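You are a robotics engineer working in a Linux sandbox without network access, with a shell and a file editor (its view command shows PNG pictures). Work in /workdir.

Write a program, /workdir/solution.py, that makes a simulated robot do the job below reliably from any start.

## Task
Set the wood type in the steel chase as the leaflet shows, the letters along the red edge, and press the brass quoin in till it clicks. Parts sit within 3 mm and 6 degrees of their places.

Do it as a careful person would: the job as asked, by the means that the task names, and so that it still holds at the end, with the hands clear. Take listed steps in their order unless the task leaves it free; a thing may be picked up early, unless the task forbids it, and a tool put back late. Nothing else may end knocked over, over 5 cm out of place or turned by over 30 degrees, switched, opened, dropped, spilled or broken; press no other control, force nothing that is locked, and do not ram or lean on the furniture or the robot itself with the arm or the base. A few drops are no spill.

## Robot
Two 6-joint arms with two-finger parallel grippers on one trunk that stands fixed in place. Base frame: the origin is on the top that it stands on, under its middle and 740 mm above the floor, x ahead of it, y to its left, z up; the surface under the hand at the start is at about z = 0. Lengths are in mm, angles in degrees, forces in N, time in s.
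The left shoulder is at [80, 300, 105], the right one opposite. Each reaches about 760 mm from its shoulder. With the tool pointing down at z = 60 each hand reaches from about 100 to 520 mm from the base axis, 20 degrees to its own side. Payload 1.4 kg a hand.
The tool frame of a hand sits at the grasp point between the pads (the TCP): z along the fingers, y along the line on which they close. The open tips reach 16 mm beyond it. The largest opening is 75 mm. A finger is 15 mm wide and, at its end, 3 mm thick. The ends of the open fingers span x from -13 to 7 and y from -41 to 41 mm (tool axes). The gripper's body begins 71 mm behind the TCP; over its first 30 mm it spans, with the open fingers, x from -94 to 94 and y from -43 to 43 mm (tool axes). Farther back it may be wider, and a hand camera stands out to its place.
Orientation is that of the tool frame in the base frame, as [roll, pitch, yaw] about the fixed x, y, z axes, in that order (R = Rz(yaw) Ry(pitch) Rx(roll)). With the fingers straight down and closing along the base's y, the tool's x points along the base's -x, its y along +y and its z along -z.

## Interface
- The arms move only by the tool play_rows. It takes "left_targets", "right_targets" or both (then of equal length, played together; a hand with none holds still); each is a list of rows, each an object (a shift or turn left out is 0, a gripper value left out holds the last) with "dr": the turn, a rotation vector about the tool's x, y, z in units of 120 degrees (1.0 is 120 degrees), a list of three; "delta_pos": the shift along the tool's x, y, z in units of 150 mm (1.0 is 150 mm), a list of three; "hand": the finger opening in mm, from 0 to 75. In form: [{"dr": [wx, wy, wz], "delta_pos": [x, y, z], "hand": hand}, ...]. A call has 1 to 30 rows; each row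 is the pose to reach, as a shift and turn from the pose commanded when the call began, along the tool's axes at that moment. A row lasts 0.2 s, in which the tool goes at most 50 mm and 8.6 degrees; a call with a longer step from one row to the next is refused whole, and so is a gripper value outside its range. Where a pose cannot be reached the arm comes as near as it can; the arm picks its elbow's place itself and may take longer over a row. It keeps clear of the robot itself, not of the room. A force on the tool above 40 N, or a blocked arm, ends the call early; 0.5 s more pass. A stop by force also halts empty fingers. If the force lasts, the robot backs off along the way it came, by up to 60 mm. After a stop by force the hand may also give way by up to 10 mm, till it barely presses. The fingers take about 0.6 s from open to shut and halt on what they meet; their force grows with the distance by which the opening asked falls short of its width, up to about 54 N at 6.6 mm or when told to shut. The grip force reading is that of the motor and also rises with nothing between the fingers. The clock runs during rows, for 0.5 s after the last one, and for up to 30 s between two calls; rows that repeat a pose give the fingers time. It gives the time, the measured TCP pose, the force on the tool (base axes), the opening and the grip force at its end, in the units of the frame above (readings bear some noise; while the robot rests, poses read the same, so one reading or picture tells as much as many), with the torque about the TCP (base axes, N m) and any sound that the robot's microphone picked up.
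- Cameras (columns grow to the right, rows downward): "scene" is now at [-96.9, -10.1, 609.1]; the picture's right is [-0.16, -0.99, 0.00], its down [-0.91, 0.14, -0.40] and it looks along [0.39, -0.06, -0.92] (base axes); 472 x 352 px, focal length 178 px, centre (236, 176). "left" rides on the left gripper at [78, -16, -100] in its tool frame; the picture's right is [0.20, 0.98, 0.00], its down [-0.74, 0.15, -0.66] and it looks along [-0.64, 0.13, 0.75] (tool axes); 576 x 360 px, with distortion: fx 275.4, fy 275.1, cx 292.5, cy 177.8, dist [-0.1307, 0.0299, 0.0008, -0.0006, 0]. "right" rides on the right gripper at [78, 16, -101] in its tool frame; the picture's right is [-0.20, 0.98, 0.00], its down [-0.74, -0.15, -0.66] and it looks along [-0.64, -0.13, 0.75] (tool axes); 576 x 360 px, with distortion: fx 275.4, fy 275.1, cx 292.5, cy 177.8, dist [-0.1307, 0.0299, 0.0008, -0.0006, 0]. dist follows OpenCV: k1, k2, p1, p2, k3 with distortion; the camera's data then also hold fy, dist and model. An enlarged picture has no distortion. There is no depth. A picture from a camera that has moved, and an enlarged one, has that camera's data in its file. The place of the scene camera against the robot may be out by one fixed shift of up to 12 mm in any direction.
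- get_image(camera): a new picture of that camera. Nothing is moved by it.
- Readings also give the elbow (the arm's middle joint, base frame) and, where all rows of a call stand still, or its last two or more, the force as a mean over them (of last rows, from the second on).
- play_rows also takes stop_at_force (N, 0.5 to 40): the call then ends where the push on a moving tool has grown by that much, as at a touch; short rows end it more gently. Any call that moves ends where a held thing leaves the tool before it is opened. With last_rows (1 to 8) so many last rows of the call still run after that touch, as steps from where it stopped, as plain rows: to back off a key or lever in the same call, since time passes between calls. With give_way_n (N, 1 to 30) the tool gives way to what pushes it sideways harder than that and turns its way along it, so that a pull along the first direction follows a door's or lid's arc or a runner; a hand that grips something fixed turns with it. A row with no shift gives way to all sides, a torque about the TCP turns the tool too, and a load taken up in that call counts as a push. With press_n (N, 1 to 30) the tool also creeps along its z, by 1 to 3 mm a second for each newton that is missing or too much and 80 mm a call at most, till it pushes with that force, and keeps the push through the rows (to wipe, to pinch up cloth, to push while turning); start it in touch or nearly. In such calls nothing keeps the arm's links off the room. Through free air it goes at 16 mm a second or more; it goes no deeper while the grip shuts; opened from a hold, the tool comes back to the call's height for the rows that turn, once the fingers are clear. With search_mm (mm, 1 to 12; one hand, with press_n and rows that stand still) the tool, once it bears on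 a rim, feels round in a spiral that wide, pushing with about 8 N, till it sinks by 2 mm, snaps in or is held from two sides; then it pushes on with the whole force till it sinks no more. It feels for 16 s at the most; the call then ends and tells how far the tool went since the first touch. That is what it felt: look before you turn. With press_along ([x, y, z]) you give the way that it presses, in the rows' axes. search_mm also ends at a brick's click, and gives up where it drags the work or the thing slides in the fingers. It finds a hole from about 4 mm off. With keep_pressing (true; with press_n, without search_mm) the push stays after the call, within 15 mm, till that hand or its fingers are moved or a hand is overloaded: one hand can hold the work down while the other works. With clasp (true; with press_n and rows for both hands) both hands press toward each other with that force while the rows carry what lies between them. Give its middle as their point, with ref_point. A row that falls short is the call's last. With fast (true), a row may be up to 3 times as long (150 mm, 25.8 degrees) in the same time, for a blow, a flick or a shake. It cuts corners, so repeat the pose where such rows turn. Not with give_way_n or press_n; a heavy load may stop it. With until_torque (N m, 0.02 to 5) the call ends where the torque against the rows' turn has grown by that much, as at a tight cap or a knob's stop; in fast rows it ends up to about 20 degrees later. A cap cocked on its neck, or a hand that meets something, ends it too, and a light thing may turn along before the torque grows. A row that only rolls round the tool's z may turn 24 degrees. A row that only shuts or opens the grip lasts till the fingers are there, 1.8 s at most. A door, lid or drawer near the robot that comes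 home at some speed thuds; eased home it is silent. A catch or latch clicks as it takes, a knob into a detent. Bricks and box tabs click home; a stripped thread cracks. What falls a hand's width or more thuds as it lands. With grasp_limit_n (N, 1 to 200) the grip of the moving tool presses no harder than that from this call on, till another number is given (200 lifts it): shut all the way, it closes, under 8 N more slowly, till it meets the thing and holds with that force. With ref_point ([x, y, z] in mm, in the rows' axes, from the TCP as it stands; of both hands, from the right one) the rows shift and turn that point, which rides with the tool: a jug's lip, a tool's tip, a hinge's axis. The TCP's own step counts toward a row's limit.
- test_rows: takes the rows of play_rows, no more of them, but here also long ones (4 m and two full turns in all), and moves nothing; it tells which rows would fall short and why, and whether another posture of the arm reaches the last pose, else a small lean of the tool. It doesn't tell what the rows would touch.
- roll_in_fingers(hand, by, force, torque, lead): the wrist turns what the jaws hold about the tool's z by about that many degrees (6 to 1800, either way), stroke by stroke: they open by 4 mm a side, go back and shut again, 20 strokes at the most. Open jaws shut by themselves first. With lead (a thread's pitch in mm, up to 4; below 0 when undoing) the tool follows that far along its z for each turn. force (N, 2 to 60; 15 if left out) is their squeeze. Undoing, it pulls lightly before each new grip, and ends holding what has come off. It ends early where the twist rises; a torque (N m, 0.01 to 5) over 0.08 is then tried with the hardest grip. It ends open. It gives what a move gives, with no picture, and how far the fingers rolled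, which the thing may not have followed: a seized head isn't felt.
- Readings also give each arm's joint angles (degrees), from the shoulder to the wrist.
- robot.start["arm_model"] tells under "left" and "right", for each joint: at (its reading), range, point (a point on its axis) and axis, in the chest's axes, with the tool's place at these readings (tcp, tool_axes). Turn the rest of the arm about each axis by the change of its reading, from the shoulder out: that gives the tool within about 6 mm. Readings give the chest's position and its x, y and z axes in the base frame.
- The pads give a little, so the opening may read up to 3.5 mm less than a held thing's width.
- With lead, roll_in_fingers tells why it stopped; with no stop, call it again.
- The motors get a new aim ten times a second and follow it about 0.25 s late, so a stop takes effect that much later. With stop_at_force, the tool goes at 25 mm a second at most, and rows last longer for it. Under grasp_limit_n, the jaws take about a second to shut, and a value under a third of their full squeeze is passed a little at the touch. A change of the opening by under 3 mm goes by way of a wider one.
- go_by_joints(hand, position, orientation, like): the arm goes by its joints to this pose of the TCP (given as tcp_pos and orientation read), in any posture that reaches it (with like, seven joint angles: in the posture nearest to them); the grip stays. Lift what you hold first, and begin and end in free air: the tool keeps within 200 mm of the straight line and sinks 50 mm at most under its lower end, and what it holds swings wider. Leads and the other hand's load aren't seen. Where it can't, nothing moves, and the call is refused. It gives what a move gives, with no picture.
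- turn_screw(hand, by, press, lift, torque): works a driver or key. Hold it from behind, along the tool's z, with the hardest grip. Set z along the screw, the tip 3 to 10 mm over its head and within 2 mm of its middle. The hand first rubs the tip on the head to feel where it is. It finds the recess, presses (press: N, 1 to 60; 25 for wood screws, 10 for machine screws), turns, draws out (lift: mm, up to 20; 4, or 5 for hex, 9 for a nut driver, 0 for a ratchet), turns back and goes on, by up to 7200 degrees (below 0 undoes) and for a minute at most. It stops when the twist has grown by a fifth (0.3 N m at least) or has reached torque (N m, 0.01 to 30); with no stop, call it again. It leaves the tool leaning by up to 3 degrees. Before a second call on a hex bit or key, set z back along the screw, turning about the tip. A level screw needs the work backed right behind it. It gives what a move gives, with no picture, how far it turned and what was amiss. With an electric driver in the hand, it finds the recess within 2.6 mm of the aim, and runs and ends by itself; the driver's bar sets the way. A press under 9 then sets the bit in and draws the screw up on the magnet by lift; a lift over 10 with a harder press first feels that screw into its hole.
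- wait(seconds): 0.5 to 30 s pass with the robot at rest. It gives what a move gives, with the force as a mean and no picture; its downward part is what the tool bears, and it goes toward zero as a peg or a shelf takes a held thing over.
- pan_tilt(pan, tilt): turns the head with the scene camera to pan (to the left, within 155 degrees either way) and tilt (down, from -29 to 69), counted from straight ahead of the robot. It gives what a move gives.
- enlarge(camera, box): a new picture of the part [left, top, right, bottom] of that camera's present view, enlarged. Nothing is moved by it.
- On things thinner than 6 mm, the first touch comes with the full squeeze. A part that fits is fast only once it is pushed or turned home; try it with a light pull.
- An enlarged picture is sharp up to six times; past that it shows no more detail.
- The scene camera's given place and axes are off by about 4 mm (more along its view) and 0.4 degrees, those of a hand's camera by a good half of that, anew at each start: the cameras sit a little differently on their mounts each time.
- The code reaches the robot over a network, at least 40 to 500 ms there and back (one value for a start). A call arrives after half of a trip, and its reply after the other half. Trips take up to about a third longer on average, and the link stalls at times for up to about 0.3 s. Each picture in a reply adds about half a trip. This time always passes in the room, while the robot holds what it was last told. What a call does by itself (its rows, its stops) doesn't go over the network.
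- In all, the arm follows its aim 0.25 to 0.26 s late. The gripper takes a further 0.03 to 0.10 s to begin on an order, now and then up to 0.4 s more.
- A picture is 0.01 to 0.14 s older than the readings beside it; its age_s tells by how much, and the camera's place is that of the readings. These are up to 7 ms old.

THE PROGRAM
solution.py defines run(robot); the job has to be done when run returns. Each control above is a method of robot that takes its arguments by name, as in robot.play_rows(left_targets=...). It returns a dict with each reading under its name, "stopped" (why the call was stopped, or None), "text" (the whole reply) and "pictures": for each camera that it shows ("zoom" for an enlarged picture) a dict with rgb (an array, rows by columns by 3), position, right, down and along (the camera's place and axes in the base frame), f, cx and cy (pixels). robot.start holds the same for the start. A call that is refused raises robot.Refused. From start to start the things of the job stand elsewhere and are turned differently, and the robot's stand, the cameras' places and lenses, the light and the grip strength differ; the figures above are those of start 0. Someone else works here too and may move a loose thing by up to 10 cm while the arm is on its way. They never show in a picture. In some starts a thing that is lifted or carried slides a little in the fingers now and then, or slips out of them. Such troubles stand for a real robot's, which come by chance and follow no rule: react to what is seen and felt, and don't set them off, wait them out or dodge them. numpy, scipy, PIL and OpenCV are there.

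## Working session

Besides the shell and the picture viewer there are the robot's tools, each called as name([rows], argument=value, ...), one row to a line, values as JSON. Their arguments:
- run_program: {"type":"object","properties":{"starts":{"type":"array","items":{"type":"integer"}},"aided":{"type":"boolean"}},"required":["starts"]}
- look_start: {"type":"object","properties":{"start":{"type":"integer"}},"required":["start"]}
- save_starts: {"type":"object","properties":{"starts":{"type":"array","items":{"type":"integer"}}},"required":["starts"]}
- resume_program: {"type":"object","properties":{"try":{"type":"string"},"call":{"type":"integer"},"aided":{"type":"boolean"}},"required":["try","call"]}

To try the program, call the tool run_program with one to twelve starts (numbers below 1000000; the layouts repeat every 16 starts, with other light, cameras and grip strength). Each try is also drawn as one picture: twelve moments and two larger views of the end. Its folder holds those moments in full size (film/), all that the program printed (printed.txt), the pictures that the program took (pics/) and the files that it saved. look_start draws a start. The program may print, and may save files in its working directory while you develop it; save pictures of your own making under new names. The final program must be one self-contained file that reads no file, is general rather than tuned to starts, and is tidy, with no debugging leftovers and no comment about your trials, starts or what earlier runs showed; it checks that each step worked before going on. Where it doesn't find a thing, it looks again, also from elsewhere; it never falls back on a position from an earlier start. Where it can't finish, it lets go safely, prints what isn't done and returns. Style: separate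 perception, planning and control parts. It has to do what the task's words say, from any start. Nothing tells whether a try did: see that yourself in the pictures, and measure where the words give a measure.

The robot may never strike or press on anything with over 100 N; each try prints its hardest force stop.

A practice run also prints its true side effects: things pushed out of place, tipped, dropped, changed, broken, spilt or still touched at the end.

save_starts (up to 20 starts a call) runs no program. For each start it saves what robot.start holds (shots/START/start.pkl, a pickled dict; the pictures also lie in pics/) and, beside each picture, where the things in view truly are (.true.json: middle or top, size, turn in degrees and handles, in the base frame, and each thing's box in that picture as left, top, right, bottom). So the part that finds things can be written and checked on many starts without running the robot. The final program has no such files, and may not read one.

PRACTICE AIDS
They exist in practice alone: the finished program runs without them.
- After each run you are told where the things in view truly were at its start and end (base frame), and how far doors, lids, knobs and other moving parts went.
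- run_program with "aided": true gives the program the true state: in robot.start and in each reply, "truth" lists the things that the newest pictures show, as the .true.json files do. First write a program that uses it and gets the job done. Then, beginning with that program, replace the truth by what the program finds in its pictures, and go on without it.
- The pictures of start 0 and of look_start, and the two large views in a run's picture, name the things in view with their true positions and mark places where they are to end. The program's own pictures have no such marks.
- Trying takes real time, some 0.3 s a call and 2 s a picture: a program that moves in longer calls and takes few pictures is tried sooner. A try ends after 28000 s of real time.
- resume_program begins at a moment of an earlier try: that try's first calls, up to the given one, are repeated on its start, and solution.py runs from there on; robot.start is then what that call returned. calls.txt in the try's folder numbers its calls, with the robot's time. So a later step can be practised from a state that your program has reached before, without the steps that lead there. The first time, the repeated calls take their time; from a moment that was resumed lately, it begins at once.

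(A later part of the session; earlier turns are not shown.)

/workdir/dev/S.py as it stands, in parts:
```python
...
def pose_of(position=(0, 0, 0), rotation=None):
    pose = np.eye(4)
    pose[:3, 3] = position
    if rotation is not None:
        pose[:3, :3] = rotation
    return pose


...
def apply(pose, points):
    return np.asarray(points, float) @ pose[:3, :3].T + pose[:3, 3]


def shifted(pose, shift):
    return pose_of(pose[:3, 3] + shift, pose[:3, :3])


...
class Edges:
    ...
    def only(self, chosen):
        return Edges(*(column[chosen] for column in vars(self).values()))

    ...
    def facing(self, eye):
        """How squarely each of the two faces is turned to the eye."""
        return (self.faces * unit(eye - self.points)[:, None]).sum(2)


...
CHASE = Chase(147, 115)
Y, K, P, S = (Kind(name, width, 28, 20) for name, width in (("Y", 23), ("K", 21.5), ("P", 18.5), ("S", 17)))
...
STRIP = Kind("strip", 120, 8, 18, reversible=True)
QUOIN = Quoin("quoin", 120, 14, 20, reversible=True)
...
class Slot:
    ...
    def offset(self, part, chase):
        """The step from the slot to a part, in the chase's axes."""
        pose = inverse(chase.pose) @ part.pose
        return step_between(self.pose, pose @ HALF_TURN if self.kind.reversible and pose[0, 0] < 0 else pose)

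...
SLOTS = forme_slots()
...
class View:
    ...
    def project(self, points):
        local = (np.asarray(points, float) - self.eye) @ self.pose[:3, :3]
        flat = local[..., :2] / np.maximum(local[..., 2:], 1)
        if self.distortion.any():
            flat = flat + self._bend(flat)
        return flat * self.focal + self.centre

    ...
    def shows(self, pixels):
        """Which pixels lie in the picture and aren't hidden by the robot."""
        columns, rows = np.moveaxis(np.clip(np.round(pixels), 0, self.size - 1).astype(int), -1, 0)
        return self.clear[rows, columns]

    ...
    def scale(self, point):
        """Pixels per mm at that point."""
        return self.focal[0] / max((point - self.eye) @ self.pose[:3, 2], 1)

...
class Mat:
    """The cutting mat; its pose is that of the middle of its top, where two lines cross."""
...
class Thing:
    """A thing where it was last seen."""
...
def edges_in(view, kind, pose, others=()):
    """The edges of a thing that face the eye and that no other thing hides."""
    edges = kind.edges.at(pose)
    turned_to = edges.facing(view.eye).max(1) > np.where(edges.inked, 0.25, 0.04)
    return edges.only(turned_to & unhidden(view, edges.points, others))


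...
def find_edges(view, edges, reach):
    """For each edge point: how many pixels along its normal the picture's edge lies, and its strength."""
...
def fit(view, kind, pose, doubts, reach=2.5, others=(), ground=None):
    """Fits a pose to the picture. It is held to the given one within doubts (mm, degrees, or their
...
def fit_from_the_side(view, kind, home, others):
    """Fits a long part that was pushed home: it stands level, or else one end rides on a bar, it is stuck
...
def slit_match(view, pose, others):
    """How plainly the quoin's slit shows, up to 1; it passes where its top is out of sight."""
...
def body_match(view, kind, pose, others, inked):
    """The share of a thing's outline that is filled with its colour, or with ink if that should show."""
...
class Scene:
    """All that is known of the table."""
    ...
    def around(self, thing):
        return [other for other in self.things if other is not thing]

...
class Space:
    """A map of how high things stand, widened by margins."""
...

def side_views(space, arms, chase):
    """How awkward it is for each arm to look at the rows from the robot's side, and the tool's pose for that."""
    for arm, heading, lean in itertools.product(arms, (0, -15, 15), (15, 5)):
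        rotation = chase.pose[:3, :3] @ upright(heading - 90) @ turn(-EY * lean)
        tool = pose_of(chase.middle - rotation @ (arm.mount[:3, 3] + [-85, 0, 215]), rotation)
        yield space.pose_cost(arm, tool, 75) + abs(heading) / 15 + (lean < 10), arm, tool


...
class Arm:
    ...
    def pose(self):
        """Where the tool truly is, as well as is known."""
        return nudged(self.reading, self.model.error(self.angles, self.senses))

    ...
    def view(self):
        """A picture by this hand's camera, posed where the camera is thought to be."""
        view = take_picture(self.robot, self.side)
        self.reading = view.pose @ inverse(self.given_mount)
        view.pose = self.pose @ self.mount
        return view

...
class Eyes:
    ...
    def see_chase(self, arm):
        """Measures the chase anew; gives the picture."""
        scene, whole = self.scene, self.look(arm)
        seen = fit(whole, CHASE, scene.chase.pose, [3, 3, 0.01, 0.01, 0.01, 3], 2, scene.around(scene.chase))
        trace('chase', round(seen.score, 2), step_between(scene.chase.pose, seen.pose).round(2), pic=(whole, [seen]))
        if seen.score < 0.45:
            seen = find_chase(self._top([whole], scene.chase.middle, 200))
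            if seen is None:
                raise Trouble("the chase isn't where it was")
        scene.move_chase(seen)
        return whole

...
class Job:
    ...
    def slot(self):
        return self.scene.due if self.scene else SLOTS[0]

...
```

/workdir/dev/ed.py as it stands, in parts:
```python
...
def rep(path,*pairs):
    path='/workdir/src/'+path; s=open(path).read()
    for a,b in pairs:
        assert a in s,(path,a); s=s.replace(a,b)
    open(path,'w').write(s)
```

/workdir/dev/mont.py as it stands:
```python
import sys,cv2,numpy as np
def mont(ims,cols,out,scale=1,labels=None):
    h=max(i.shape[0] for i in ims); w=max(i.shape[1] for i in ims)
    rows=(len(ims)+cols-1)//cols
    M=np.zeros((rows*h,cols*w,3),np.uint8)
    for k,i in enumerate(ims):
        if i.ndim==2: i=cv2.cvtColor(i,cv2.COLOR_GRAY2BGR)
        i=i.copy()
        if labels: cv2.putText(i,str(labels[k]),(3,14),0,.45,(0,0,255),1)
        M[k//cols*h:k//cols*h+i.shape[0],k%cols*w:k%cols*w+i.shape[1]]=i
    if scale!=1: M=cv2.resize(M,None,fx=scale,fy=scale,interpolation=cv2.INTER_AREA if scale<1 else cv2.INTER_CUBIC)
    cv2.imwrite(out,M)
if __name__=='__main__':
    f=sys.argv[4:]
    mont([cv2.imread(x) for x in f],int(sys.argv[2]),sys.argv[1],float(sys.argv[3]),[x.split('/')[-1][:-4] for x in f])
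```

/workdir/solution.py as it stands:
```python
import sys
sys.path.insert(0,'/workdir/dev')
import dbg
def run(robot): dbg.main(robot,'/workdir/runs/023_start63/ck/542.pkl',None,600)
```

```bash
cd /workdir && cat src/p9_hands* src/pa_job*
```

```text
# ======================================================================================
# Control: taking, setting, pushing and pressing parts
# ======================================================================================


class Hands:
    """The two arms, of which one works while the other is folded away."""

    SIDE_GAPS = (3.5, 6.5, 3.5, 6.5, 6)         # in each row, between a part that comes down and its left neighbour
    ROW_GAPS = (2.5, 10.5, 9.5, 8.3, 0.5)       # and the row before; a finger has to fit in there

    def __init__(self, arms, eyes):
        self.arms, self.eyes = arms, eyes
        self.parks = {arm: arm.angles for arm in arms}
        self.active = None
        self.calibrated = set()

    @property
    def scene(self):
        return self.eyes.scene

    @property
    def clicked(self):
        """Whether a click was heard since the last part was brought to the chase."""
        return any("snap" in sound or "click" in sound for arm in self.arms for sound in arm.heard)

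    def space(self, without=None):
        return Space(self.scene, {arm: arm.angles for arm in self.arms}, without)

    def _travel(self, arm, target, opening=None):
        carried = apply(arm.held.pose, arm.held.kind.edges.points[::3]) if arm.held else None
        routes = self.space().routes(arm, target, arm.opening if opening is None else opening, carried)
        path = next(filter(arm.can_follow, routes), None)
        if path is None:
            raise Trouble(f"the {arm.side} arm has no free way")
        arm.run_joints(path, opening=opening)
        if not arm.is_synced:
            arm.sync()

    def park(self, arms):
        for arm in sorted(arms, key=lambda arm: arm is not self.active):
            if np.abs(arm.angles - self.parks[arm]).max() < 4:
                continue
            if self.scene:
                self._travel(arm, arm.pose_at(self.parks[arm]))
            else:
                arm.run_joints(arm.kinematics.sweep(arm.angles, self.parks[arm]))

    def go(self, arm, target, opening=None):
        """Takes a free way to a pose, after the other arm has made room."""
        self.take_turn(arm)
        self._travel(arm, target, opening)

    def take_turn(self, arm):
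        """Has the other arm make room, and calibrates this one before its first work."""
        self.park([other for other in self.arms if other is not arm])
        self.active = arm
        if arm not in self.calibrated:
            self._calibrate(arm)

    def _calibrate(self, arm):
        """Measures over the bare mat how the camera sits on the hand, and where the hand truly is."""
        self.calibrated.add(arm)
        for spot in clear_spots(self.scene, arm):
            way = unit((spot - arm.kinematics.points[0]) * [1, 1, 0])
            tool = pose_of(spot - 40 * way + 85 * EZ, upright(180 + angle_about(EZ, EX, way)))
            if self.space().pose_cost(arm, tool, 75) < math.inf:
                self._travel(arm, tool, 75)
                if self.eyes.find_fingers(arm):
                    break
        self.eyes.look(arm)

    def scan(self, spot):
        """Has a hand's camera look over the table about a spot."""
        spot = np.r_[spot[:2], MAT_TOP]
        for arm, tool in viewpoints(self.space(), self.arms, spot)[:1]:
            self.go(arm, tool, 75)
            self.eyes.scan(arm, spot)

    def rise(self, arm):
        """Lifts the hand, with what it holds, clear of the things on the table."""
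        points = np.vstack([hand_points(round(arm.opening))] + ([arm.held.corners] if arm.held else []))
        rise = CARRY - apply(arm.pose, points)[:, 2].min()
        if rise > 2:
            arm.glide(shifted(arm.pose, rise * EZ), pace=16)

    def pick(self, part, grasp):
        """Takes a part, unless it turns out to lie otherwise than the grasp was planned for."""
        arm = grasp.arm
        self.go(arm, hover_over(grasp.tool_at(part.pose)), grasp.first_opening)
        seen = self.eyes.inspect(arm, part)
        if not seen or seen.kind is not part.kind or np.greater(gap_between(part.pose, seen.pose), (8, 10)).any():
            return
        tool = grasp.tool_at(seen.pose)
        if self.space(seen).pose_cost(arm, tool, grasp.first_opening) == math.inf:
            return
        if not arm.can_follow([arm.angles_for(tool)]):
            raise Trouble(f"the {arm.side} arm can't reach the {part.kind.name}")
        arm.settle(backed(tool, 16), 1.5)
        if arm.settle(tool, pace=6) > 3.5:
            raise Trouble(f"the fingers met something at the {part.kind.name}")
        x, _, z, _, swing, _ = step_between(np.eye(4), inverse(tool) @ arm.pose)
        arm.grip(0)
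        trace('gripped', arm.opening, grasp.width, arm.reply[arm.side + '_gripper_force'])
        if not -3.5 < arm.opening - grasp.width < 1.5:
            arm.grip(grasp.first_opening)
            raise Trouble(f"the fingers didn't close on the {part.kind.name}")
        arm.held = replace(seen, pose=inverse(grasp.pose @ pose_of([x, 0, z], turn(EY * swing))))
        self.scene.loose.remove(seen)
        self.rise(arm)

    def let_go(self, arm, opening):
        arm.relax()
        part, arm.held = replace(arm.held, pose=arm.pose @ arm.held.pose), None
        self.scene.loose.append(part)
        arm.grip(max(opening, arm.opening + 6))
        return part

    def put_down(self, arm, rest, opening):
        """Leaves the held part on the mat, to be taken again."""
        def tool_at_rest():
            pose = put_down_pose(arm.held.kind, rest, inverse(arm.held.pose), self.scene.ground)
            if pose is None:
                raise Trouble(f"the {arm.held.kind.name} has turned in the fingers")
            return pose @ inverse(arm.held.pose)

        self.go(arm, shifted(tool_at_rest(), EZ * (CARRY - MAT_TOP)))
        whole = self.eyes.look(arm)
        self.eyes.measure_held(arm, whole)
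        self.eyes.review(whole, rest[:3, 3])
        tool, space = tool_at_rest(), self.space()
        if space.pose_cost(arm, tool, opening) == math.inf or not space.has_room(arm.held.kind, rest):
            raise Trouble(f"the place for the {arm.held.kind.name} isn't free")
        arm.settle(shifted(tool, EZ * 5))
        arm.glide(shifted(tool, -EZ * 2), pace=3, free=False)
        part = self.let_go(arm, opening)
        x, y, _ = part.middle - apply(rest, part.kind.middle)
        part.pose = shifted(rest, [x, y, 0])
        arm.glide(backed(tool, 14), hover_over(tool), pace=16)

    def drop_gently(self, arm):
        """Lowers the held part onto what lies under it, and lets go."""
        points = apply(arm.pose, np.vstack([hand_points(round(arm.opening)), arm.held.kind.edges.at(arm.held.pose).points]))
        arm.glide(shifted(arm.pose, -EZ * (points[:, 2] - self.space().heights(points)).min()), pace=5, free=False)
        self.let_go(arm, min(arm.opening + 10, 75))
        self.rise(arm)

    def set_part(self, arm, slot):
        """Stands the held part in the chase, against its left neighbour."""
        kind, scene = slot.kind, self.scene
        if kind.reversible and arm.held.pose[0, 0] * arm.outward > 0:
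            arm.held.pose = arm.held.pose @ HALF_TURN
        side, gap = self.SIDE_GAPS[slot.row], self.ROW_GAPS[slot.row]
        if kind.is_block and slot.pose[0, 3] - kind.width / 2 > 1 - OPENING[0] / 2:
            side += max(SLOTS[len(scene.placed) - 1].offset(scene.placed[-1], scene.chase)[0], 0)

        def at(right, near, up, tilt=0.0):
            pivot = pose_of(-EX * kind.width / 2)
            pose = slot.pose @ pose_of([right, -near, up]) @ pivot @ pose_of(rotation=turn(-EY * tilt)) @ inverse(pivot)
            return scene.chase.pose @ pose @ inverse(arm.held.pose)

        def height():
            return slot.offset(replace(arm.held, pose=arm.pose @ arm.held.pose), scene.chase)[2]

        for each in self.arms:
            each.heard = []
        for attempt in range(3):
            self.go(arm, at(side, gap, CARRY - MAT_TOP))
            self.eyes.measure_held(arm, self.eyes.see_chase(arm))
            if arm.held.score < 0.4 or not can_set(arm, kind, inverse(arm.held.pose)):
                raise Trouble(f"the {kind.name} has shifted in the fingers")
            if gap_between(arm.pose, at(side, gap, CARRY - MAT_TOP))[0] > 15:
                continue
            level, tilt = (12 if slot.ends_row else 4.5, 0) if kind.is_block else (3, 5)
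            arm.settle(at(side + attempt, gap, 27, tilt))
            arm.settle(at(side + attempt, gap, level, tilt), pace=5)
            if height() < level + tilt + 4:
                arm.glide(at(-3, gap, level, tilt), at(-2.5, gap, level), at(-1.5, gap, -4), pace=2, free=False)
                for right, up in ((-2.5, -9), (0, -14)):
                    if height() > (7 if kind is QUOIN else 1.5):
                        trace('deeper', round(height(), 1), arm.force)
                        arm.glide(at(right, gap, up), pace=2, free=False)
                trace('down', slot.offset(replace(arm.held, pose=arm.pose @ arm.held.pose), scene.chase).round(1), arm.force)
                if height() < (9 if kind is QUOIN else 3.5):
                    break
            arm.relax()
            self.rise(arm)
        else:
            raise Trouble(f"the {kind.name} doesn't go into its place")
        if not slot.row:
            arm.glide(at(-1.5, gap, -1), at(-1.5, -2, -1), pace=2, free=False)
            trace('to edge', slot.offset(replace(arm.held, pose=arm.pose @ arm.held.pose), scene.chase).round(1), arm.force)
        part = self.let_go(arm, kind.depth + 7)
        arm.glide(shifted(arm.pose, EZ * 40), pace=20)
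        self.eyes.check(arm, part, slot)

    def look_into(self, arm, slot):
        """Looks whether a part that went missing stands in its slot."""
        part = Thing(slot.kind, self.scene.chase.pose @ slot.pose)
        self.go(arm, shifted(part.pose @ setting_grasps(arm, slot.kind)[0].pose, EZ * 45), 75)
        self.scene.loose.append(part)
        self.eyes.check(arm, part, slot)

    def push_home(self, arm, part, slot):
        """Slides a part toward the red edge with the near one of the open fingers; the far one is raised."""
        facing, depth = -arm.outward, part.kind.depth
        rotation = turn(EX * 18) @ tool_axes(-EY * facing, -EZ)
        x, y = slot.pose[:2, 3] + slot.offset(part, self.scene.chase)[:2] - [0, depth / 2]
        home = slot.pose[1, 3] - depth / 2

        def at(along, up):
            return self.scene.chase.pose @ pose_of([x, along, up] - rotation @ [0, facing * 37.5, TIP], rotation)

        self.go(arm, at(y - 3, 38), 75)
        self.eyes.look(arm)
        arm.settle(at(y - 3, 29))
        arm.settle(at(y - 3, WALL + 3), pace=5)
        arm.glide(at(min(y + 0.5, home), 7.5), at(home + 2.5, 7.5), pace=2, free=False)
        trace('pushed', step_between(at(home, 7.5), arm.pose).round(1), arm.force)
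        arm.glide(at(home - 3, 8), at(home - 3, 28), at(home - 3, 52), pace=6, free=False)
        part.pose = self.scene.chase.pose @ slot.pose
        self.eyes.check(arm, part, slot)

    def push_off_bar(self, arm, part, slot):
        """Pushes the end of a strip that rides on a bar inward with the shut fingers, till it drops."""
        overhang = slot.overhang(part, self.scene.chase)
        y = slot.pose[1, 3] + slot.offset(part, self.scene.chase)[1]

        def at(beyond, up):
            x = math.copysign(OPENING[0] / 2 + beyond, overhang)
            return self.scene.chase.pose @ pose_of([x, y, WALL + up + TIP], tool_axes(-EX, -EZ))

        start = abs(overhang) + 16
        self.go(arm, at(start, 32), 0)
        self.eyes.look(arm)
        arm.settle(at(start, 3), pace=6)
        arm.glide(at(3, 3), pace=2, free=False)
        trace('nudged', step_between(at(6, 3), arm.pose).round(1), arm.force)
        arm.glide(at(12, 4), at(12, 40), pace=6, free=False)
        part.pose = self.scene.chase.pose @ shifted(slot.pose, EY * (y - slot.pose[1, 3]))

    def check_row(self):
        """Looks at the last row from the robot's side."""
        views = side_views(Space(self.scene, self.parks), self.arms, self.scene.chase)
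        _, arm, tool = min(views, key=lambda view: view[0] - 2 * (view[1] is self.active))
        self.go(arm, tool, 75)
        self.eyes.check_row(arm)

    def press(self, arm, part, slot):
        """Presses on the quoin with the shut fingers, harder and harder till it clicks."""
        def at(up):
            return self.scene.chase.pose @ slot.pose @ pose_of(EZ * (QUOIN.height + up + TIP), tool_axes(EY * arm.outward, -EZ))

        self.go(arm, at(35), 0)
        arm.settle(at(slot.offset(part, self.scene.chase)[2] + 6))
        for depth in range(0, 49, 8):
            arm.glide(at(-depth), pace=3, free=False)
            trace('press', depth, step_between(at(0), arm.pose).round(1), arm.force)
            if self.clicked or arm.force[2] > 25:
                break
        arm.glide(at(10), at(45), pace=6, free=False)
        part.pose = self.scene.chase.pose @ slot.pose
# ======================================================================================
# The job: what to do next, as judged by what is seen
# ======================================================================================


class Job:
    """Fills the slots of the forme in their order."""

    PATIENCE = 30           # steps that one slot may take
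    ASIDE = (0, -50, 55)    # how far the arms are turned outward for a survey

    def __init__(self, robot):
        self.arms = [Arm(robot, side) for side in ("left", "right")]
        self.eyes = Eyes(robot, self.arms)
        self.hands = Hands(self.arms, self.eyes)
        self.barred = []        # grasps that went wrong: arm, tool pose
        self.steps, self.pushes, self.checks = Counter(), Counter(), Counter()      # at each count of set parts
        self.is_check_due = False

    @property
    def scene(self):
        return self.eyes.scene

    @property
    def count(self):
        return len(self.scene.placed) if self.scene else 0

    @property
    def slot(self):
        return self.scene.due if self.scene else SLOTS[0]

    @property
    def candidates(self):
        """The loose parts of the kind that is due, once the chase is found too."""
        return [part for part in self.scene.loose if part.kind is self.slot.kind] if self.scene and self.scene.chase else []

    def _fold(self, near, far):
        """Has the arms park turned outward by these angles: those that stand by the mat, and the others."""
        middle = self.scene.mat.pose[1, 3] if self.scene else 0
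        self.hands.parks = {arm: arm.kinematics.folded(arm.outward * (near if arm.outward * middle > -30 else far))
                            for arm in self.arms}

    def _survey(self, outward):
        self._fold(outward, 0)
        self.hands.park(self.arms)
        self.eyes.survey()

    def take_stock(self):
        """Surveys the table, with the arms turned aside in other ways while they may hide something."""
        for outward in self.ASIDE:
            with suppress(Trouble):
                self._survey(outward)
            if self.scene and self.scene.chase and not self.scene.missing:
                return

    def _looks(self):
        """Ever wider looks: about the hand, from the head, at what is in doubt, and all over the table."""
        if self.hands.active and self.scene.chase:
            spot = self.hands.active.pose[:3, 3]
            yield partial(self.hands.scan, spot)
            if self.scene.chase.distance(spot) < 100:
                yield lambda: self.hands.look_into(self.setter(), self.slot)
        yield from (partial(self._survey, outward) for outward in self.ASIDE)
        if self.scene:
            spots = apply(self.scene.mat.pose, raster((-220, -70, 80), range(-420, 421, 140), [0]))
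            bases = np.array([arm.kinematics.points[0] for arm in self.arms])
            spots = sorted(spots, key=lambda spot: norm(bases - spot, axis=1).min())
            yield from (partial(self.hands.scan, spot) for spot in [part.middle for part in self.scene.doubtful] + spots)

    def search(self):
        """Looks till the chase and the part that is due are found."""
        for look in self._looks():
            with suppress(Trouble):
                look()
            if self.candidates:
                return
        self.steps[self.count] += self.PATIENCE // 3
        raise Trouble(f"the {self.slot.kind.name if self.scene and self.scene.chase else 'chase'} isn't to be seen")

    def plan(self, part, slot):
        """The part to move next, and how: this one or, where no hand gets at it, one in its way."""
        def movers():
            yield part, slot
            yield from ((other, None) for other in blockers(self.scene, self.hands.parks, part, slot, self.barred))

        for mover, goal in movers():
            for near, far in ((25, 0), (60, 60)):
                self._fold(near, far)
                move = Planner(self.scene, self.hands.parks, mover, goal, self.barred).next_move()
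                if move:
                    return mover, move
        self.barred = []
        self.scene.loose.remove(part)
        self.hands.scan(part.middle)
        raise Trouble(f"no hand can take hold of the {part.kind.name}")

    def move(self, part, slot):
        part, move = self.plan(part, slot)
        arm = move.grasp.arm
        trace('== move', part.kind.name, part.middle.round(), arm.side, 'set' if move.rest is None else apply(move.rest, part.kind.middle).round(), round(move.cost, 1), 'lean', round(lean_of(part.pose @ move.grasp.pose)), move.grasp.skew)
        if arm not in self.hands.calibrated:
            self.hands.take_turn(arm)       # what it learns there may call for another plan
            return
        try:
            self.hands.pick(part, move.grasp)
        except Trouble:
            self.barred.append((arm, move.grasp.tool_at(part.pose)))
            raise
        if arm.held and move.rest is None:
            self.pushes[self.count], self.is_check_due = 0, self.count > 0      # if it doesn't go in
            self.hands.set_part(arm, slot)
            self.is_check_due = False
        elif arm.held:
            self.hands.put_down(arm, move.rest, move.grasp.opening)

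    def put_away(self, arm, slot):
        """Frees a hand whose move went wrong."""
        part = replace(arm.held, pose=arm.pose @ arm.held.pose)
        grasp = Grasp(arm, inverse(arm.held.pose), np.ptp(arm.held.corners[:, 1]), opening=75)
        for goal in (slot if slot and slot.kind is part.kind else None, None):
            move = Planner(self.scene, self.hands.parks, part, goal).next_rest(grasp)
            if move:
                return self.hands.put_down(arm, move.rest, move.grasp.opening)
        return self.hands.drop_gently(arm)

    def setter(self):
        """The arm that works best at the slot that is due."""
        setters = setting_costs(Space(self.scene, self.hands.parks), self.scene.chase, self.arms, self.slot)
        if not setters:
            raise Trouble("no arm reaches the chase")
        return min(setters, key=lambda arm: setters[arm] - 2 * (arm is self.hands.active))

    def check_row(self):
        """Makes sure of the last row; after a few tries it is left as it is."""
        self.checks[self.count] += 1
        if self.checks[self.count] <= 3:
            self.hands.check_row()
        else:
            print(f"The {PARTS[self.count - 1].name} and its row couldn't be made sure of.")
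        self.is_check_due = False

    def work_on(self, part, slot):
        """Brings a part one step nearer to its slot, or counts it as set."""
        scene, pushes = self.scene, self.pushes[self.count]
        lag, holds = slot.lag(part, scene.chase), slot.holds(part, scene.chase)
        trace('step', self.count, part.kind.name, lag and round(lag, 1), pushes)
        if slot.overhang(part, scene.chase):
            self.hands.push_off_bar(self.setter(), part, slot)
        elif lag is None or pushes >= 3 and not holds:
            strays = [other for other in scene.loose if other is not part and scene.is_in_chase(other)]
            self.move(*((strays[-1], None) if strays else (part, slot)))
        elif pushes < 3 and part.kind is QUOIN and not (pushes and holds and self.hands.clicked):
            self.pushes[self.count] += 1
            self.hands.press(self.setter(), part, slot)
        elif pushes < 3 and part.kind is not QUOIN and lag > (2 if slot.row else 3.5):
            self.pushes[self.count] += 1
            self.hands.push_home(self.setter(), part, slot)
        else:
            scene.loose.remove(part)
            scene.placed.append(part)
            self.barred, self.is_check_due = [], slot.ends_row

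    def step(self):
        """Does the one thing that is due."""
        holding = [arm for arm in self.arms if arm.held]
        if holding:
            self.put_away(holding[0], self.slot)
        elif self.is_check_due:
            self.check_row()
        elif not self.candidates:
            self.search()
        else:
            nearest = min(self.candidates, key=lambda part: norm(self.slot.offset(part, self.scene.chase)[:3]))
            self.work_on(nearest, self.slot)

    def recover(self):
        """Brings the working hand clear after a step that went wrong."""
        if self.hands.active:
            with suppress(Trouble):
                self.hands.active.relax()
                self.hands.rise(self.hands.active)

    def run(self):
        for arm in self.arms:
            arm.sync()
        self.take_stock()
        while self.steps[self.count] < self.PATIENCE and (self.slot or self.is_check_due):
            self.steps[self.count] += 1
            try:
                self.step()
            except Trouble as trouble:
                print(f"Going on after this: {trouble}.")
                trace('TROUBLE', trouble)
                self.recover()
        self.finish()

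    def finish(self):
        """Lets go, clears the hands, and tells what isn't done."""
        for arm in self.arms:
            if arm.held:
                with suppress(Trouble):
                    self.put_away(arm, None)
            if arm.held:
                with suppress(Trouble):
                    self.hands.drop_gently(arm)
        self._fold(25, 0)
        with suppress(Trouble):
            self.hands.park(self.arms)
        if self.slot:
            print("Not done. Not set:", ", ".join(kind.name for kind in PARTS[self.count:]))
        elif not self.hands.clicked:
            print("Not sure to be done: the quoin was pressed down, but no click was heard.")
        else:
            print("The forme is set, and the quoin has clicked.")


def run(robot):
    Job(robot).run()
```

```bash
cd /workdir && cat dev/stub.sh dev/dbg.py dev/build.py dev/ck.py dev/mm.py; python3 dev/mm.py 2 027_start63:7 027_start63:8; tail -30 runs/027_start63/trace.txt
```

```text
#!/bin/bash
# dev/stub.sh [checkpoint]
cd /workdir; python3 dev/build.py
CK=None; [ -n "$1" ] && CK="'/workdir/$1'"
printf "import sys\nsys.path.insert(0,'/workdir/dev')\nimport dbg\ndef run(robot): dbg.main(robot,$CK,${2:-None},${3:-1e9})\n" > solution.py
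import S, cv2, numpy as np, os, time, pickle, traceback
np.set_printoptions(suppress=True,linewidth=200,precision=2)
N=[0]; R=[None]; LIMIT=[1e9]
class Limit(BaseException): pass
def overlay(view,things):
    im=np.clip(view.rgb[...,::-1],0,255).astype(np.uint8).copy(); im[~view.clear]=(im[~view.clear]*[.8,.8,1]).astype(np.uint8)
    for th in things:
        for p in view.project(S.edges_in(view,th.kind,th.pose).points):
            if abs(p).max()<5000: cv2.circle(im,tuple(np.round(p).astype(int).tolist()),1,(0,255,0),-1)
    return im
def trace(*a,pic=None):
    tag=''
    if pic:
        N[0]+=1; os.makedirs('dbg',exist_ok=True); tag=f'#{N[0]}'
        cv2.imwrite(f'dbg/{N[0]:03d}.jpg',overlay(*pic))
        v=pic[0]; w=object.__new__(S.View); w.__dict__={k:x for k,x in v.__dict__.items() if k not in('colours','tones','raw_tones','blue')}; w.rgb=np.clip(v.rgb,0,255).astype(np.uint8)
        sc=R[0].job.scene if R[0] and R[0].job else None
        pickle.dump((a,w,[(t.kind.name,t.pose) for t in pic[1]],sc and (sc.mat.pose,[(t.kind.name,t.pose,t.score) for t in sc.things],len(sc.placed))),open(f'dbg/{N[0]:03d}.pkl','wb'))
    with open('trace.txt','a') as f: print(f'[{R[0].n}]' if R[0] else '',*a,tag,file=f)
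class Count:
    def __init__(s,r): s.r=r; s.n=0; s.start=r.start; s.Refused=r.Refused; s.job=None; s.truth=None; R[0]=s
    def __getattr__(s,k):
        if k.startswith('__'): raise AttributeError(k)
        f=getattr(s.r,k)
        def g(**a):
            s.n+=1; r=f(**a); s.last=r
            if r.get('truth'): s.truth=r['truth']
            if 'time_s' in r: s.t=r['time_s']
            import re
            m=re.search(r'(?im)^.*(heard).*$',r.get('text',''))
            if m: trace('SOUND',m.group(0)[:200])
            if k=='test_rows' and 'short' in r['text']: trace('TEST',len(next(iter(a.values()))),r['text'][:330].replace('\n',' | '))
            if s.n>=LIMIT[0]: raise Limit()
            return r
        return g
KI={k.name:k for k in S.KINDS+[S.CHASE]}
class P(pickle.Pickler):
    def persistent_id(s,o):
        if isinstance(o,Count): return 'robot'
        if isinstance(o,S.Kind): return o.name
class U(pickle.Unpickler):
    def persistent_load(s,i): return R[0] if i=='robot' else KI[i]
_step=S.Job.step
def step(self):
    R[0].job=self; os.makedirs('ck',exist_ok=True)
    for a in self.arms: a.reply={k:v for k,v in a.reply.items() if k!='pictures'}
    with open(f'ck/{R[0].n}.pkl','wb') as f: P(f).dump(self)
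    return _step(self)
S.Job.step=step
S.trace=trace
def drops(p,kinds,seed):
    """emulate slips: let go somewhere in a carry"""
    rng=np.random.default_rng(seed); rj=S.Arm.run_joints; tv=S.Hands._travel; st={'n':0,'last':None}
    def travel(self,arm,target,opening=None):
        if arm.held and (not kinds or arm.held.kind.name in kinds) and st.get(arm.held.kind.name,0)<st.get('max',1) and rng.random()<p:
            st[arm.held.kind.name]=st.get(arm.held.kind.name,0)+1; st['last']=arm
        return tv(self,arm,target,opening)
    def run_joints(self,path,free=True,opening=None):
        if st['last'] is not self: return rj(self,path,free,opening)
        st['last']=None; path=list(path); k=int(rng.integers(1,len(path)+2)); path=(path+[path[-1]]*3)[:k+2]
        cm=[self.kinematics.forward(a+self.bias) for a in path][:28]
        rows=self._rows(cm,None); L=rows[self.side+'_targets']
        for r in L[min(k,len(L))-1:]: r['hand']=self.opening+12
        self.robot.play_rows(**rows); self.command=cm[-1]; self.aim=self.goal=path[len(cm)-1]
        trace('DROP',self.held.kind.name,k,len(path))
        self.play([self.command],0)
    S.Hands._travel=travel; S.Arm.run_joints=run_joints
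def upgrade(job):
    from collections import Counter
    if isinstance(job.steps,int): job.steps,job.pushes,job.checks,job.is_check_due=Counter(),Counter({job.count:job.pushes}),Counter(),False
    job.steps.clear()
def main(robot,ck=None,drop=None,limit=1e9):
    LIMIT[0]=limit
    if drop: drops(*drop,int(abs(robot.start['left_tcp_pos'][0]*10+robot.start['right_tcp_pos'][2]*1000)))
    robot=Count(robot); t0=time.process_time()
    try:
        if ck:
            job=U(open(ck,'rb')).load(); robot.n=int(os.path.basename(ck)[:-4]); upgrade(job)
            sync=S.Arm.sync; cnt=[0]
            def skip(self):
                cnt[0]+=1
                if cnt[0]>2: sync(self)
            S.Job.take_stock=lambda s:None
            S.Arm.sync=skip; job.run()
        else: S.run(robot)
    except Limit: print('limit')
    except Exception: print(traceback.format_exc()[-1500:]); trace(traceback.format_exc())
    import resource; print('calls',robot.n,'cpu',round(time.process_time()-t0),'MB',resource.getrusage(0).ru_maxrss//1024)
import glob,sys,re
def source():
    return '\n\n\n'.join(open(f).read().strip('\n') for f in ['/workdir/src/head.py']+sorted(glob.glob('/workdir/src/p*.py')))+'\n'
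if __name__=='__main__':
    s=source(); open('/workdir/dev/S.py','w').write(s+'\ndef trace(*a,**k): pass\nKINDS=list(dict.fromkeys(PARTS))\n')
    if len(sys.argv)>1: open('/workdir/solution.py','w').write(re.sub(r'(?m)^ *trace\(.*\n','',s))
import sys,glob,os; sys.path.insert(0,'/workdir/dev')
import dbg; from S import *
def load(f): return dbg.U(open(f,'rb')).load()
if __name__=='__main__':
    for f in sorted(glob.glob(f'/workdir/runs/{sys.argv[1]}/ck/*.pkl'),key=lambda f:int(os.path.basename(f)[:-4]))[:int(sys.argv[2])]:
        j=load(f); a=j.hands.active
        if a: print(os.path.basename(f),a.side,a.bias,a.band,(a.aim-a.angles),a.senses)
import sys,cv2
from mont import mont
# mm.py cols run:n run:n ...
ims=[]
for a in sys.argv[2:]:
    d,n=a.split(':'); im=cv2.imread(f'/workdir/runs/{d}/dbg/{int(n):03d}.jpg'); im=cv2.resize(im,(576,round(im.shape[0]*576/im.shape[1])))
    cv2.putText(im,a,(5,15),0,.5,(255,255,255),1); ims.append(im)
H=max(i.shape[0] for i in ims); ims=[cv2.copyMakeBorder(i,0,H-i.shape[0],0,0,cv2.BORDER_CONSTANT) for i in ims]
mont(ims,int(sys.argv[1]),'/workdir/pics/a.png',1)
[542] step 11 quoin None 0 
[542] == move quoin [406. 230.  16.] left set 1.7 lean 0 0.0 
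[545] look left (array([-0.1, -0.2,  0. ]), True) 
[546] inspect quoin 0.52 [ 0.8  0.6 -0.   0.  -0.  -0.1] #1
[546] rival quoin 0.72 [ 1.3 -2.5 -0.   0.  -0.   0.1] #2
[549]    settle 1 [-0.6  0.7 -1.   0.   0.2  0.1] 
[554]    settle 3 [-0.1 -0.1  1.5  0.   0.1 -0.2] 
[555] gripped 12.9 14 52.2 
[559] look left (array([-0.3, -0.2, -0.5]), True) 
[559] chase 0.74 [ 0.14 -0.61 -0.   -0.    0.   -0.06] #3
[560] fit_held 0.69 [-0.8 -0.4  0. ] across 0.6 swing -0.0 
[560] held quoin 0.69 12.9 #4
[563]    settle 2 [ 0.5  0.6  0.  -0.1  0.2  0.3] 
[566]    settle 2 [ 0.1  0.8 -0.9  0.  -0.1  0. ] 
[567] down [ 2.8 -0.2  5.4  0.6 -1.4 -0. ] [-0.7 -1.5  5.9] 
[571] look left (array([0.3, 0.1, 0. ]), True) 
[571] chase 0.72 [-0.05  0.05 -0.    0.    0.    0.06] #5
[572] check quoin 0.65 [ 0.   0.1  2.5 -0.   0.1 -0.5] #6
[572] step 11 quoin -0.1 0 
[579]    settle 3 [ 0.   0.3 -0.8  0.4 -0.  -0. ] 
[580] press 0 [-0.4 -0.3  0.3 -0.2 -0.   0. ] [ 0.4 -0.9  1.9] 
[581] SOUND heard: snap 
[581] press 8 [-0.   0.  -1.  -0.2 -0.   0.1] [ 0.4 -0.5  7.8] 
[582] step 11 quoin -0.0 1 
[585] look left (array([-0.1,  0. , -0. ]), True) 
[585] chase 0.48 [ 0.19  0.09  0.   -0.   -0.    0.05] #7
[586] row #8
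[586]    level/amiss 0.45 [ 0.  -0.  -0.  -0.  -0.  -0.1] 0.48 [-4.  -1.5  4.5  0.   4.3 -0.2] 
[586]    in row quoin 0.45 [ 0.  -0.  -0.  -0.  -0.  -0.1] 
```

View /workdir/pics/a.png

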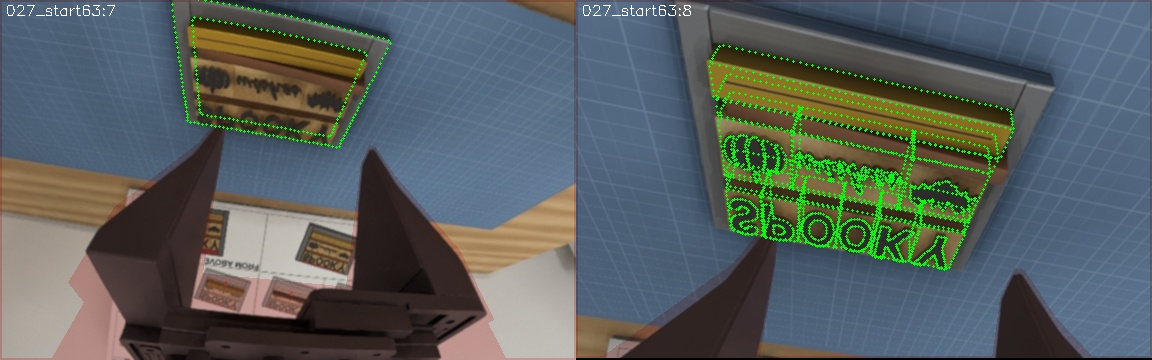

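```bash
cd /workdir && cat > dev/pk.py <<'E'
import sys,pickle; sys.path.insert(0,'/workdir/dev')
import dbg,S
from S import *
KI=dbg.KI
def load(run,n):
    a,v,ths,sc=pickle.load(open(f'/workdir/runs/{run}/dbg/{n:03d}.pkl','rb'))
    ths=[Thing(KI[k],p) for k,p in ths]
    scene=None
    if sc:
        all_=[Thing(KI[k],p,s) for k,p,s in sc[1]]; n=sc[2]
        scene=Scene(Mat(sc[0]),all_[0],all_[1:len(all_)-n],all_[len(all_)-n:])
    return a,v,ths,scene
def parts(view,kind,pose,others):
    edges = edges_in(view, kind, pose, others)
    edges = edges.only(~edges.inked & view.shows(view.project(edges.points)))
    tol = max(1.0, 0.5 * view.scale(pose[:3, 3]))
    found, weights, _, _ = find_edges(view, edges, 1.5 * tol)
    e=np.average(weights * np.exp(-(found / tol) ** 2 / 2), weights=np.where(edges.facing(view.eye).min(1) > 0, 0.4, 1))
    return dict(n=len(found),edge=round(e,2),body=round(body_match(view,kind,pose,others,True),2),slit=round(slit_match(view,pose,others),2) if kind is QUOIN else None)
def show(view,things,f='/workdir/pics/a.png',k=2,others=()):
    im=cv2.resize(np.clip(view.rgb[...,::-1],0,255).astype(np.uint8),None,fx=k,fy=k,interpolation=cv2.INTER_CUBIC)
    for i,th in enumerate(things):
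        for p in view.project(edges_in(view,th.kind,th.pose,[o for o in others if o is not th]).points):
            if abs(p).max()<5000: cv2.circle(im,tuple(np.round((p+.5)*k-.5).astype(int).tolist()),1,[(0,255,0),(0,0,255),(255,255,0)][i%3],-1)
    if f: cv2.imwrite(f,im)
    return im
E
cat > /tmp/t.py <<'E'
import sys; sys.path.insert(0,'/workdir/dev')
from pk import *
S.trace=None
import S as M
M.trace=lambda *a,**k: print(*a)
a,v,ths,sc=load('027_start63',7)
print(parts(v,CHASE,sc.chase.pose,sc.around(sc.chase)))
for d in (6,10,20,40): print(d,[round(fit(v,CHASE,shifted(sc.chase.pose,np.array(w)*d),[3,3,.01,.01,.01,3],2,sc.around(sc.chase)).score,2) for w in ((1,0,0),(0,1,0),(-1,0,0),(0,-1,0))])
a,v,ths,sc=load('027_start63',8)
q=sc.placed[-1]; st=sc.placed[-2]
print(parts(v,QUOIN,q.pose,sc.around(q)))
s=fit_from_the_side(v,STRIP,sc.chase.pose@SLOTS[-2].pose,sc.around(st)); print(s.score,SLOTS[-2].offset(s,sc.chase))
show(v,[q,s],others=sc.around(st))
E
sed -i 's/^S.trace=None$//' /tmp/t.py; python3 /tmp/t.py
```

```text
{'n': 141, 'edge': np.float64(0.74), 'body': np.float64(0.8), 'slit': None}
6 [np.float64(0.62), np.float64(0.17), np.float64(0.15), np.float64(0.22)]
10 [np.float64(0.3), np.float64(0.14), np.float64(0.0), np.float64(0.18)]
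20 [np.float64(0.06), np.float64(0.07), np.float64(0.0), np.float64(0.09)]
40 [np.float64(0.08), np.float64(0.04), np.float64(0.07), np.float64(0.04)]
{'n': 118, 'edge': np.float64(0.44), 'body': 1, 'slit': np.float32(1.0)}
   level/amiss 0.0 [ 0.  -0.3 -0.   0.  -0.   0.1] 0.63 [-4.3 -0.1  4.5  0.   4.3 -0.1]
0.6271848645812953 [-4.28 -0.14  4.5   0.01  4.3  -0.12]
```

View /workdir/pics/a.png

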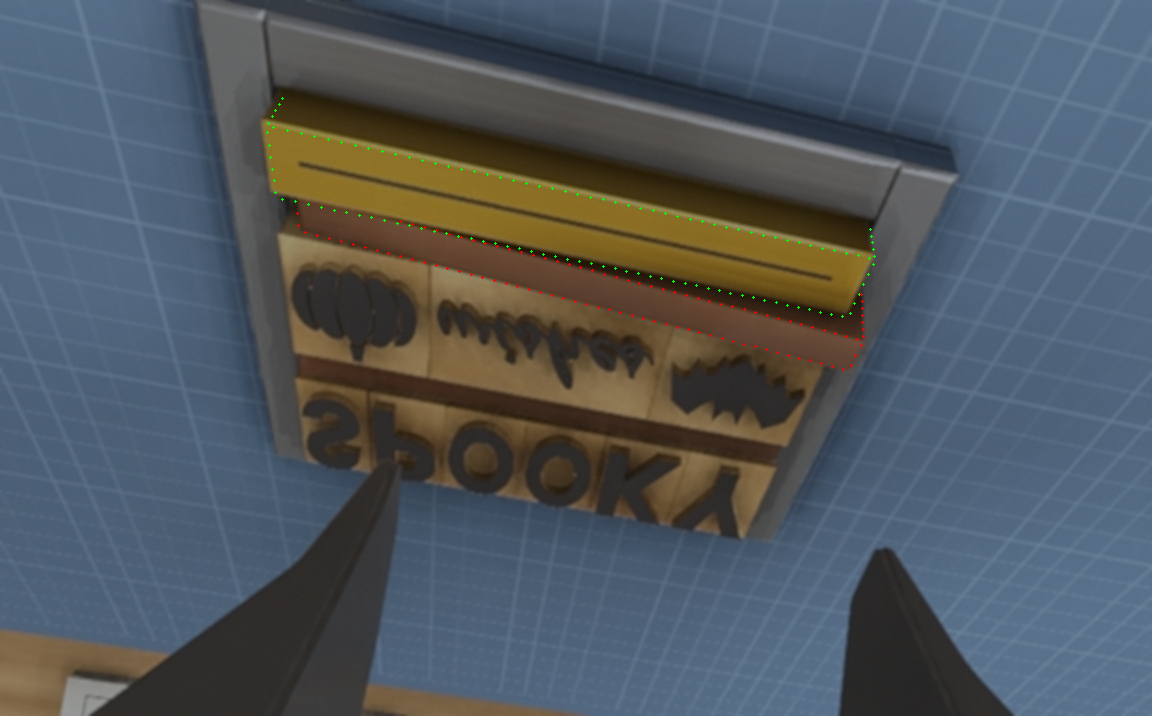

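```bash
cd /workdir && cat dev/ed.py && cat > /tmp/e.py <<'E'
import sys; sys.path.insert(0,'/workdir/dev')
from ed import *
rep('p6_plans',
('''def side_views(space, arms, chase):
    """How awkward it is for each arm to look at the rows from the robot's side, and the tool's pose for that."""
''','''def side_views(space, arms, chase, slot):
    """How awkward it is for each arm to look at a slot's row from the robot's side, and the tool's pose for that."""
    spot = apply(chase.pose, [0, slot.pose[1, 3], WALL])
'''),
('pose_of(chase.middle - rotation @ (arm.mount[:3, 3] + [-85, 0, 215]), rotation)','pose_of(spot - rotation @ (arm.mount[:3, 3] + [-90, 0, 215]), rotation)'))
rep('p9_hands',('side_views(Space(self.scene, self.parks), self.arms, self.scene.chase)','side_views(Space(self.scene, self.parks), self.arms, self.scene.chase, SLOTS[len(self.scene.placed) - 1])'))
rep('p8_eyes',('if seen.score < 0.45:\n            seen = find_chase','if seen.score < 0.36:\n            seen = find_chase'))
rep('pa_job',('self.barred, self.is_check_due = [], slot.ends_row','self.barred, self.is_check_due = [], slot.ends_row and not (slot.kind is QUOIN and self.hands.clicked)'))
E
python3 /tmp/e.py; ls runs/023_start63/ck | sort -n | tail -8; grep -n "strip" runs/023_start63/trace.txt | tail -12; dev/stub.sh runs/023_start63/ck/533.pkl
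```

```text
def sub(path,a,b,new):
    path='/workdir/src/'+path; s=open(path).read(); i=s.index(a); j=s.index(b,i) if b else len(s); open(path,'w').write(s[:i]+new+s[j:])
def rep(path,*pairs):
    path='/workdir/src/'+path; s=open(path).read()
    for a,b in pairs:
        assert a in s,(path,a); s=s.replace(a,b)
    open(path,'w').write(s)
458.pkl
470.pkl
496.pkl
505.pkl
533.pkl
542.pkl
574.pkl
584.pkl
236:[359] step 6 strip 11.8 0 
244:[369] check strip 0.61 [ 0.  -0.  -0.   0.1  0.  -0.4] #54
245:[369] step 6 strip 0.0 1 
341:[505] step 10 strip None 0 
342:[505] == move strip [335. 269.  15.] left set 1.8 lean 0 0.0 
344:[511] inspect strip 0.65 [ 0.4 -0.7  0.  -0.  -0.  -0.1] #78
345:[511] rival strip 0.66 [ 0.7 -1.4 -0.  -0.  -0.  -0.2] #79
352:[522] held strip 0.64 6.9 #81
359:[533] check strip 0.62 [-0.  -6.1  0.  -0.1  0.  -0.2] #83
360:[533] step 10 strip 6.1 0 
368:[542] check strip 0.56 [ 0.   0.8 -0.   0.1 -0.  -0.6] #85
369:[542] step 10 strip -0.8 1 Traceback (most recent call last):
  File "/tmp/e.py", line 3, in <module>
    rep('p6_plans',
    ~~~^^^^^^^^^^^^
    ('''def side_views(space, arms, chase):
    ^^^^^^^^^^^^^^^^^^^^^^^^^^^^^^^^^^^^^^^
    ...<4 lines>...
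    '''),
    ^^^^^
    ('pose_of(chase.middle - rotation @ (arm.mount[:3, 3] + [-85, 0, 215]), rotation)','pose_of(spot - rotation @ (arm.mount[:3, 3] + [-90, 0, 215]), rotation)'))
    ^^^^^^^^^^^^^^^^^^^^^^^^^^^^^^^^^^^^^^^^^^^^^^^^^^^^^^^^^^^^^^^^^^^^^^^^^^^^^^^^^^^^^^^^^^^^^^^^^^^^^^^^^^^^^^^^^^^^^^^^^^^^^^^^^^^^^^^^^^^^^^^^^^^^^^^^^^^^^^
  File "/workdir/dev/ed.py", line 4, in rep
    path='/workdir/src/'+path; s=open(path).read()
                                 ~~~~^^^^^^
FileNotFoundError: [Errno 2] No such file or directory: '/workdir/src/p6_plans'
```

```bash
cd /workdir && sed -i "s#path='/workdir/src/'+path;#path='/workdir/src/'+path.removesuffix('.py')+'.py';#" dev/ed.py && python3 /tmp/e.py; dev/stub.sh runs/023_start63/ck/533.pkl
```

```text
(no output)
```

resume_program(try="023_start63", call=533)

```text
start 63: the program ran to its end; ended at 832 s after 71 calls; force stops 0; side effects: none; picture: runs/028_start63/film.png
truly, at the start (base frame, mm): letter y block middle [293.0, -303.0, 18.0], turned 64.0 degrees; letter k block middle [160.0, 166.0, 17.0], turned -41.0 degrees; letter o block middle [267.0, 106.0, 18.0], turned 4.0 degrees; letter o block middle [422.0, 91.0, 18.0], turned 81.0 degrees; letter p block middle [256.0, 380.0, 18.0], turned 132.0 degrees; letter s block middle [419.0, 33.0, 18.0], turned -45.0 degrees; bat block middle [131.0, 12.0, 12.0], turned -128.0 degrees; word block middle [169.0, 285.0, 18.0], turned 174.0 degrees; pumpkin block middle [125.0, -143.0, 12.0], turned -144.0 degrees; spacing strip middle [329.0, 267.0, 15.0], turned 98.0 degrees; spacing strip middle [256.0, -167.0, 15.0], turned 71.0 degrees; spring quoin middle [400.0, 228.0, 16.0], turned -87.0 degrees; type project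 board middle [315.0, -5.0, 3.0], turned -90.0 degrees; type leaflet middle [592.0, 20.0, 133.0], turned -89.0 degrees; steel chase middle [265.0, -5.0, 12.0], turned -90.0 degrees
truly, at the end (base frame, mm): letter y block middle [296.0, 44.0, 21.0], turned -90.0 degrees; letter k block middle [296.0, 22.0, 21.0], turned -90.0 degrees; letter o block middle [296.0, 1.0, 21.0], turned -90.0 degrees; letter o block middle [296.0, -19.0, 21.0], turned 90.0 degrees; letter p block middle [296.0, -38.0, 21.0], turned -90.0 degrees; letter s block middle [296.0, -57.0, 21.0], turned -90.0 degrees; bat block middle [259.0, 38.0, 21.0], turned -90.0 degrees; word block middle [259.0, -7.0, 21.0], turned -90.0 degrees; pumpkin block middle [259.0, -49.0, 21.0], turned -90.0 degrees; spacing strip middle [240.0, -1.0, 23.0], turned 90.0 degrees; spacing strip middle [278.0, -5.0, 18.0], turned 90.0 degrees; spring quoin middle [228.0, -5.0, 19.0], turned -90.0 degrees; steel chase middle [265.0, -5.0, 12.0], turned -90.0 degrees; type project board middle [315.0, -5.0, 3.0], turned -90.0 degrees
Going on after this: the chase isn't where it was.
Going on after this: the chase isn't where it was.
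Going on after this: the chase isn't where it was.
The strip and its row couldn't be made sure of.
The forme is set, and the quoin has clicked.
calls 604 cpu 3 MB 160
```

```bash
cd /workdir; cat runs/028_start63/trace.txt | head -40; ls runs/028_start63/dbg; python3 dev/mm.py 2 028_start63:1 028_start63:2 028_start63:3 028_start63:4
```

```text
[533] step 10 strip 6.1 0 
[536] look left (array([-0.1,  0.3,  0. ]), True) 
[541]    settle 3 [-0.  -0.7 -1.2 -0.1 -0.4 -0. ] 
[546]    settle 3 [-0.5 -0.6 -0.5  0.1 -0.5  0.2] 
[547] pushed [-0.2 -2.3  1.4 -0.6  0.  -0.1] [-1.   1.6 -0.3] 
[549] look left (array([0.2, 0.4, 0.2]), True) 
[549] chase 0.76 [-0.13  0.79 -0.   -0.   -0.   -0.07] #1
[550] check strip 0.58 [ 0.   1.  -0.   0.1 -0.  -0.4] #2
[550] step 10 strip -1.0 1 
[553] look left (array([-0.2,  0.2,  0.1]), True) 
[553] chase 0.34 [ 0.08 -0.34  0.   -0.   -0.   -0.01] #3
[553] TROUBLE the chase isn't where it was 
[557] look left (array([-0.3, -0.1, -0.1]), True) 
[557] chase 0.3 [ 0.02 -0.3   0.   -0.   -0.   -0.02] #4
[557] TROUBLE the chase isn't where it was 
[561] look left (array([0.4, 0.1, 0.1]), True) 
[561] chase 0.27 [-0.05 -0.37 -0.   -0.   -0.   -0.06] #5
[561] TROUBLE the chase isn't where it was 
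[562] step 11 quoin None 0 
[562] == move quoin [406. 230.  16.] left set 1.7 lean 0 0.0 
[565] look left (array([ 0.1, -0.3,  0.1]), True) 
[566] inspect quoin 0.62 [ 0.8  0.6 -0.   0.  -0.   0. ] #6
[566] rival quoin 0.74 [ 1.2 -2.3  0.   0.  -0.   0.1] #7
[568]    settle 0 [ 1.2  0.1  0.4 -0.1 -0.  -0.2] 
[573]    settle 3 [ 0.7 -0.   0.8 -0.   0.  -0.1] 
[574] gripped 13.0 14 51.8 
[578] look left (array([-0.6, -0.3, -0.5]), True) 
[578] chase 0.76 [ 0.   -0.4  -0.   -0.    0.   -0.14] #8
[579] fit_held 0.64 [-0.9 -0.6  0. ] across 0.7 swing 0.0 
[579] held quoin 0.64 13.0 #9
[582]    settle 2 [ 0.4 -0.3 -1.3 -0.3  0.   0. ] 
[586]    settle 3 [-0.4  0.7 -0.1 -0.1 -0.1 -0.1] 
[587] down [ 2.4 -0.9  6.2  0.5 -1.3 -0. ] [-0.2 -0.6  6.9] 
[591] look left (array([ 0.1, -0. ,  0.3]), True) 
[591] chase 0.73 [ 0.11 -0.13 -0.    0.    0.    0.02] #10
[592] check quoin 0.64 [ 0.  -0.   2.5 -0.   0.1  0.1] #11
[592] step 11 quoin 0.0 0 
[599]    settle 3 [-0.4  0.7 -1.   0.3  0.1 -0.1] 
[600] press 0 [ 1.  -1.3  0.7 -0.3  0.  -0. ] [ 1.3 -0.7  0.2] 
[601] SOUND heard: snap 
001.jpg
001.pkl
002.jpg
002.pkl
003.jpg
003.pkl
004.jpg
004.pkl
005.jpg
005.pkl
006.jpg
006.pkl
007.jpg
007.pkl
008.jpg
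008.pkl
009.jpg
009.pkl
010.jpg
010.pkl
011.jpg
011.pkl
```

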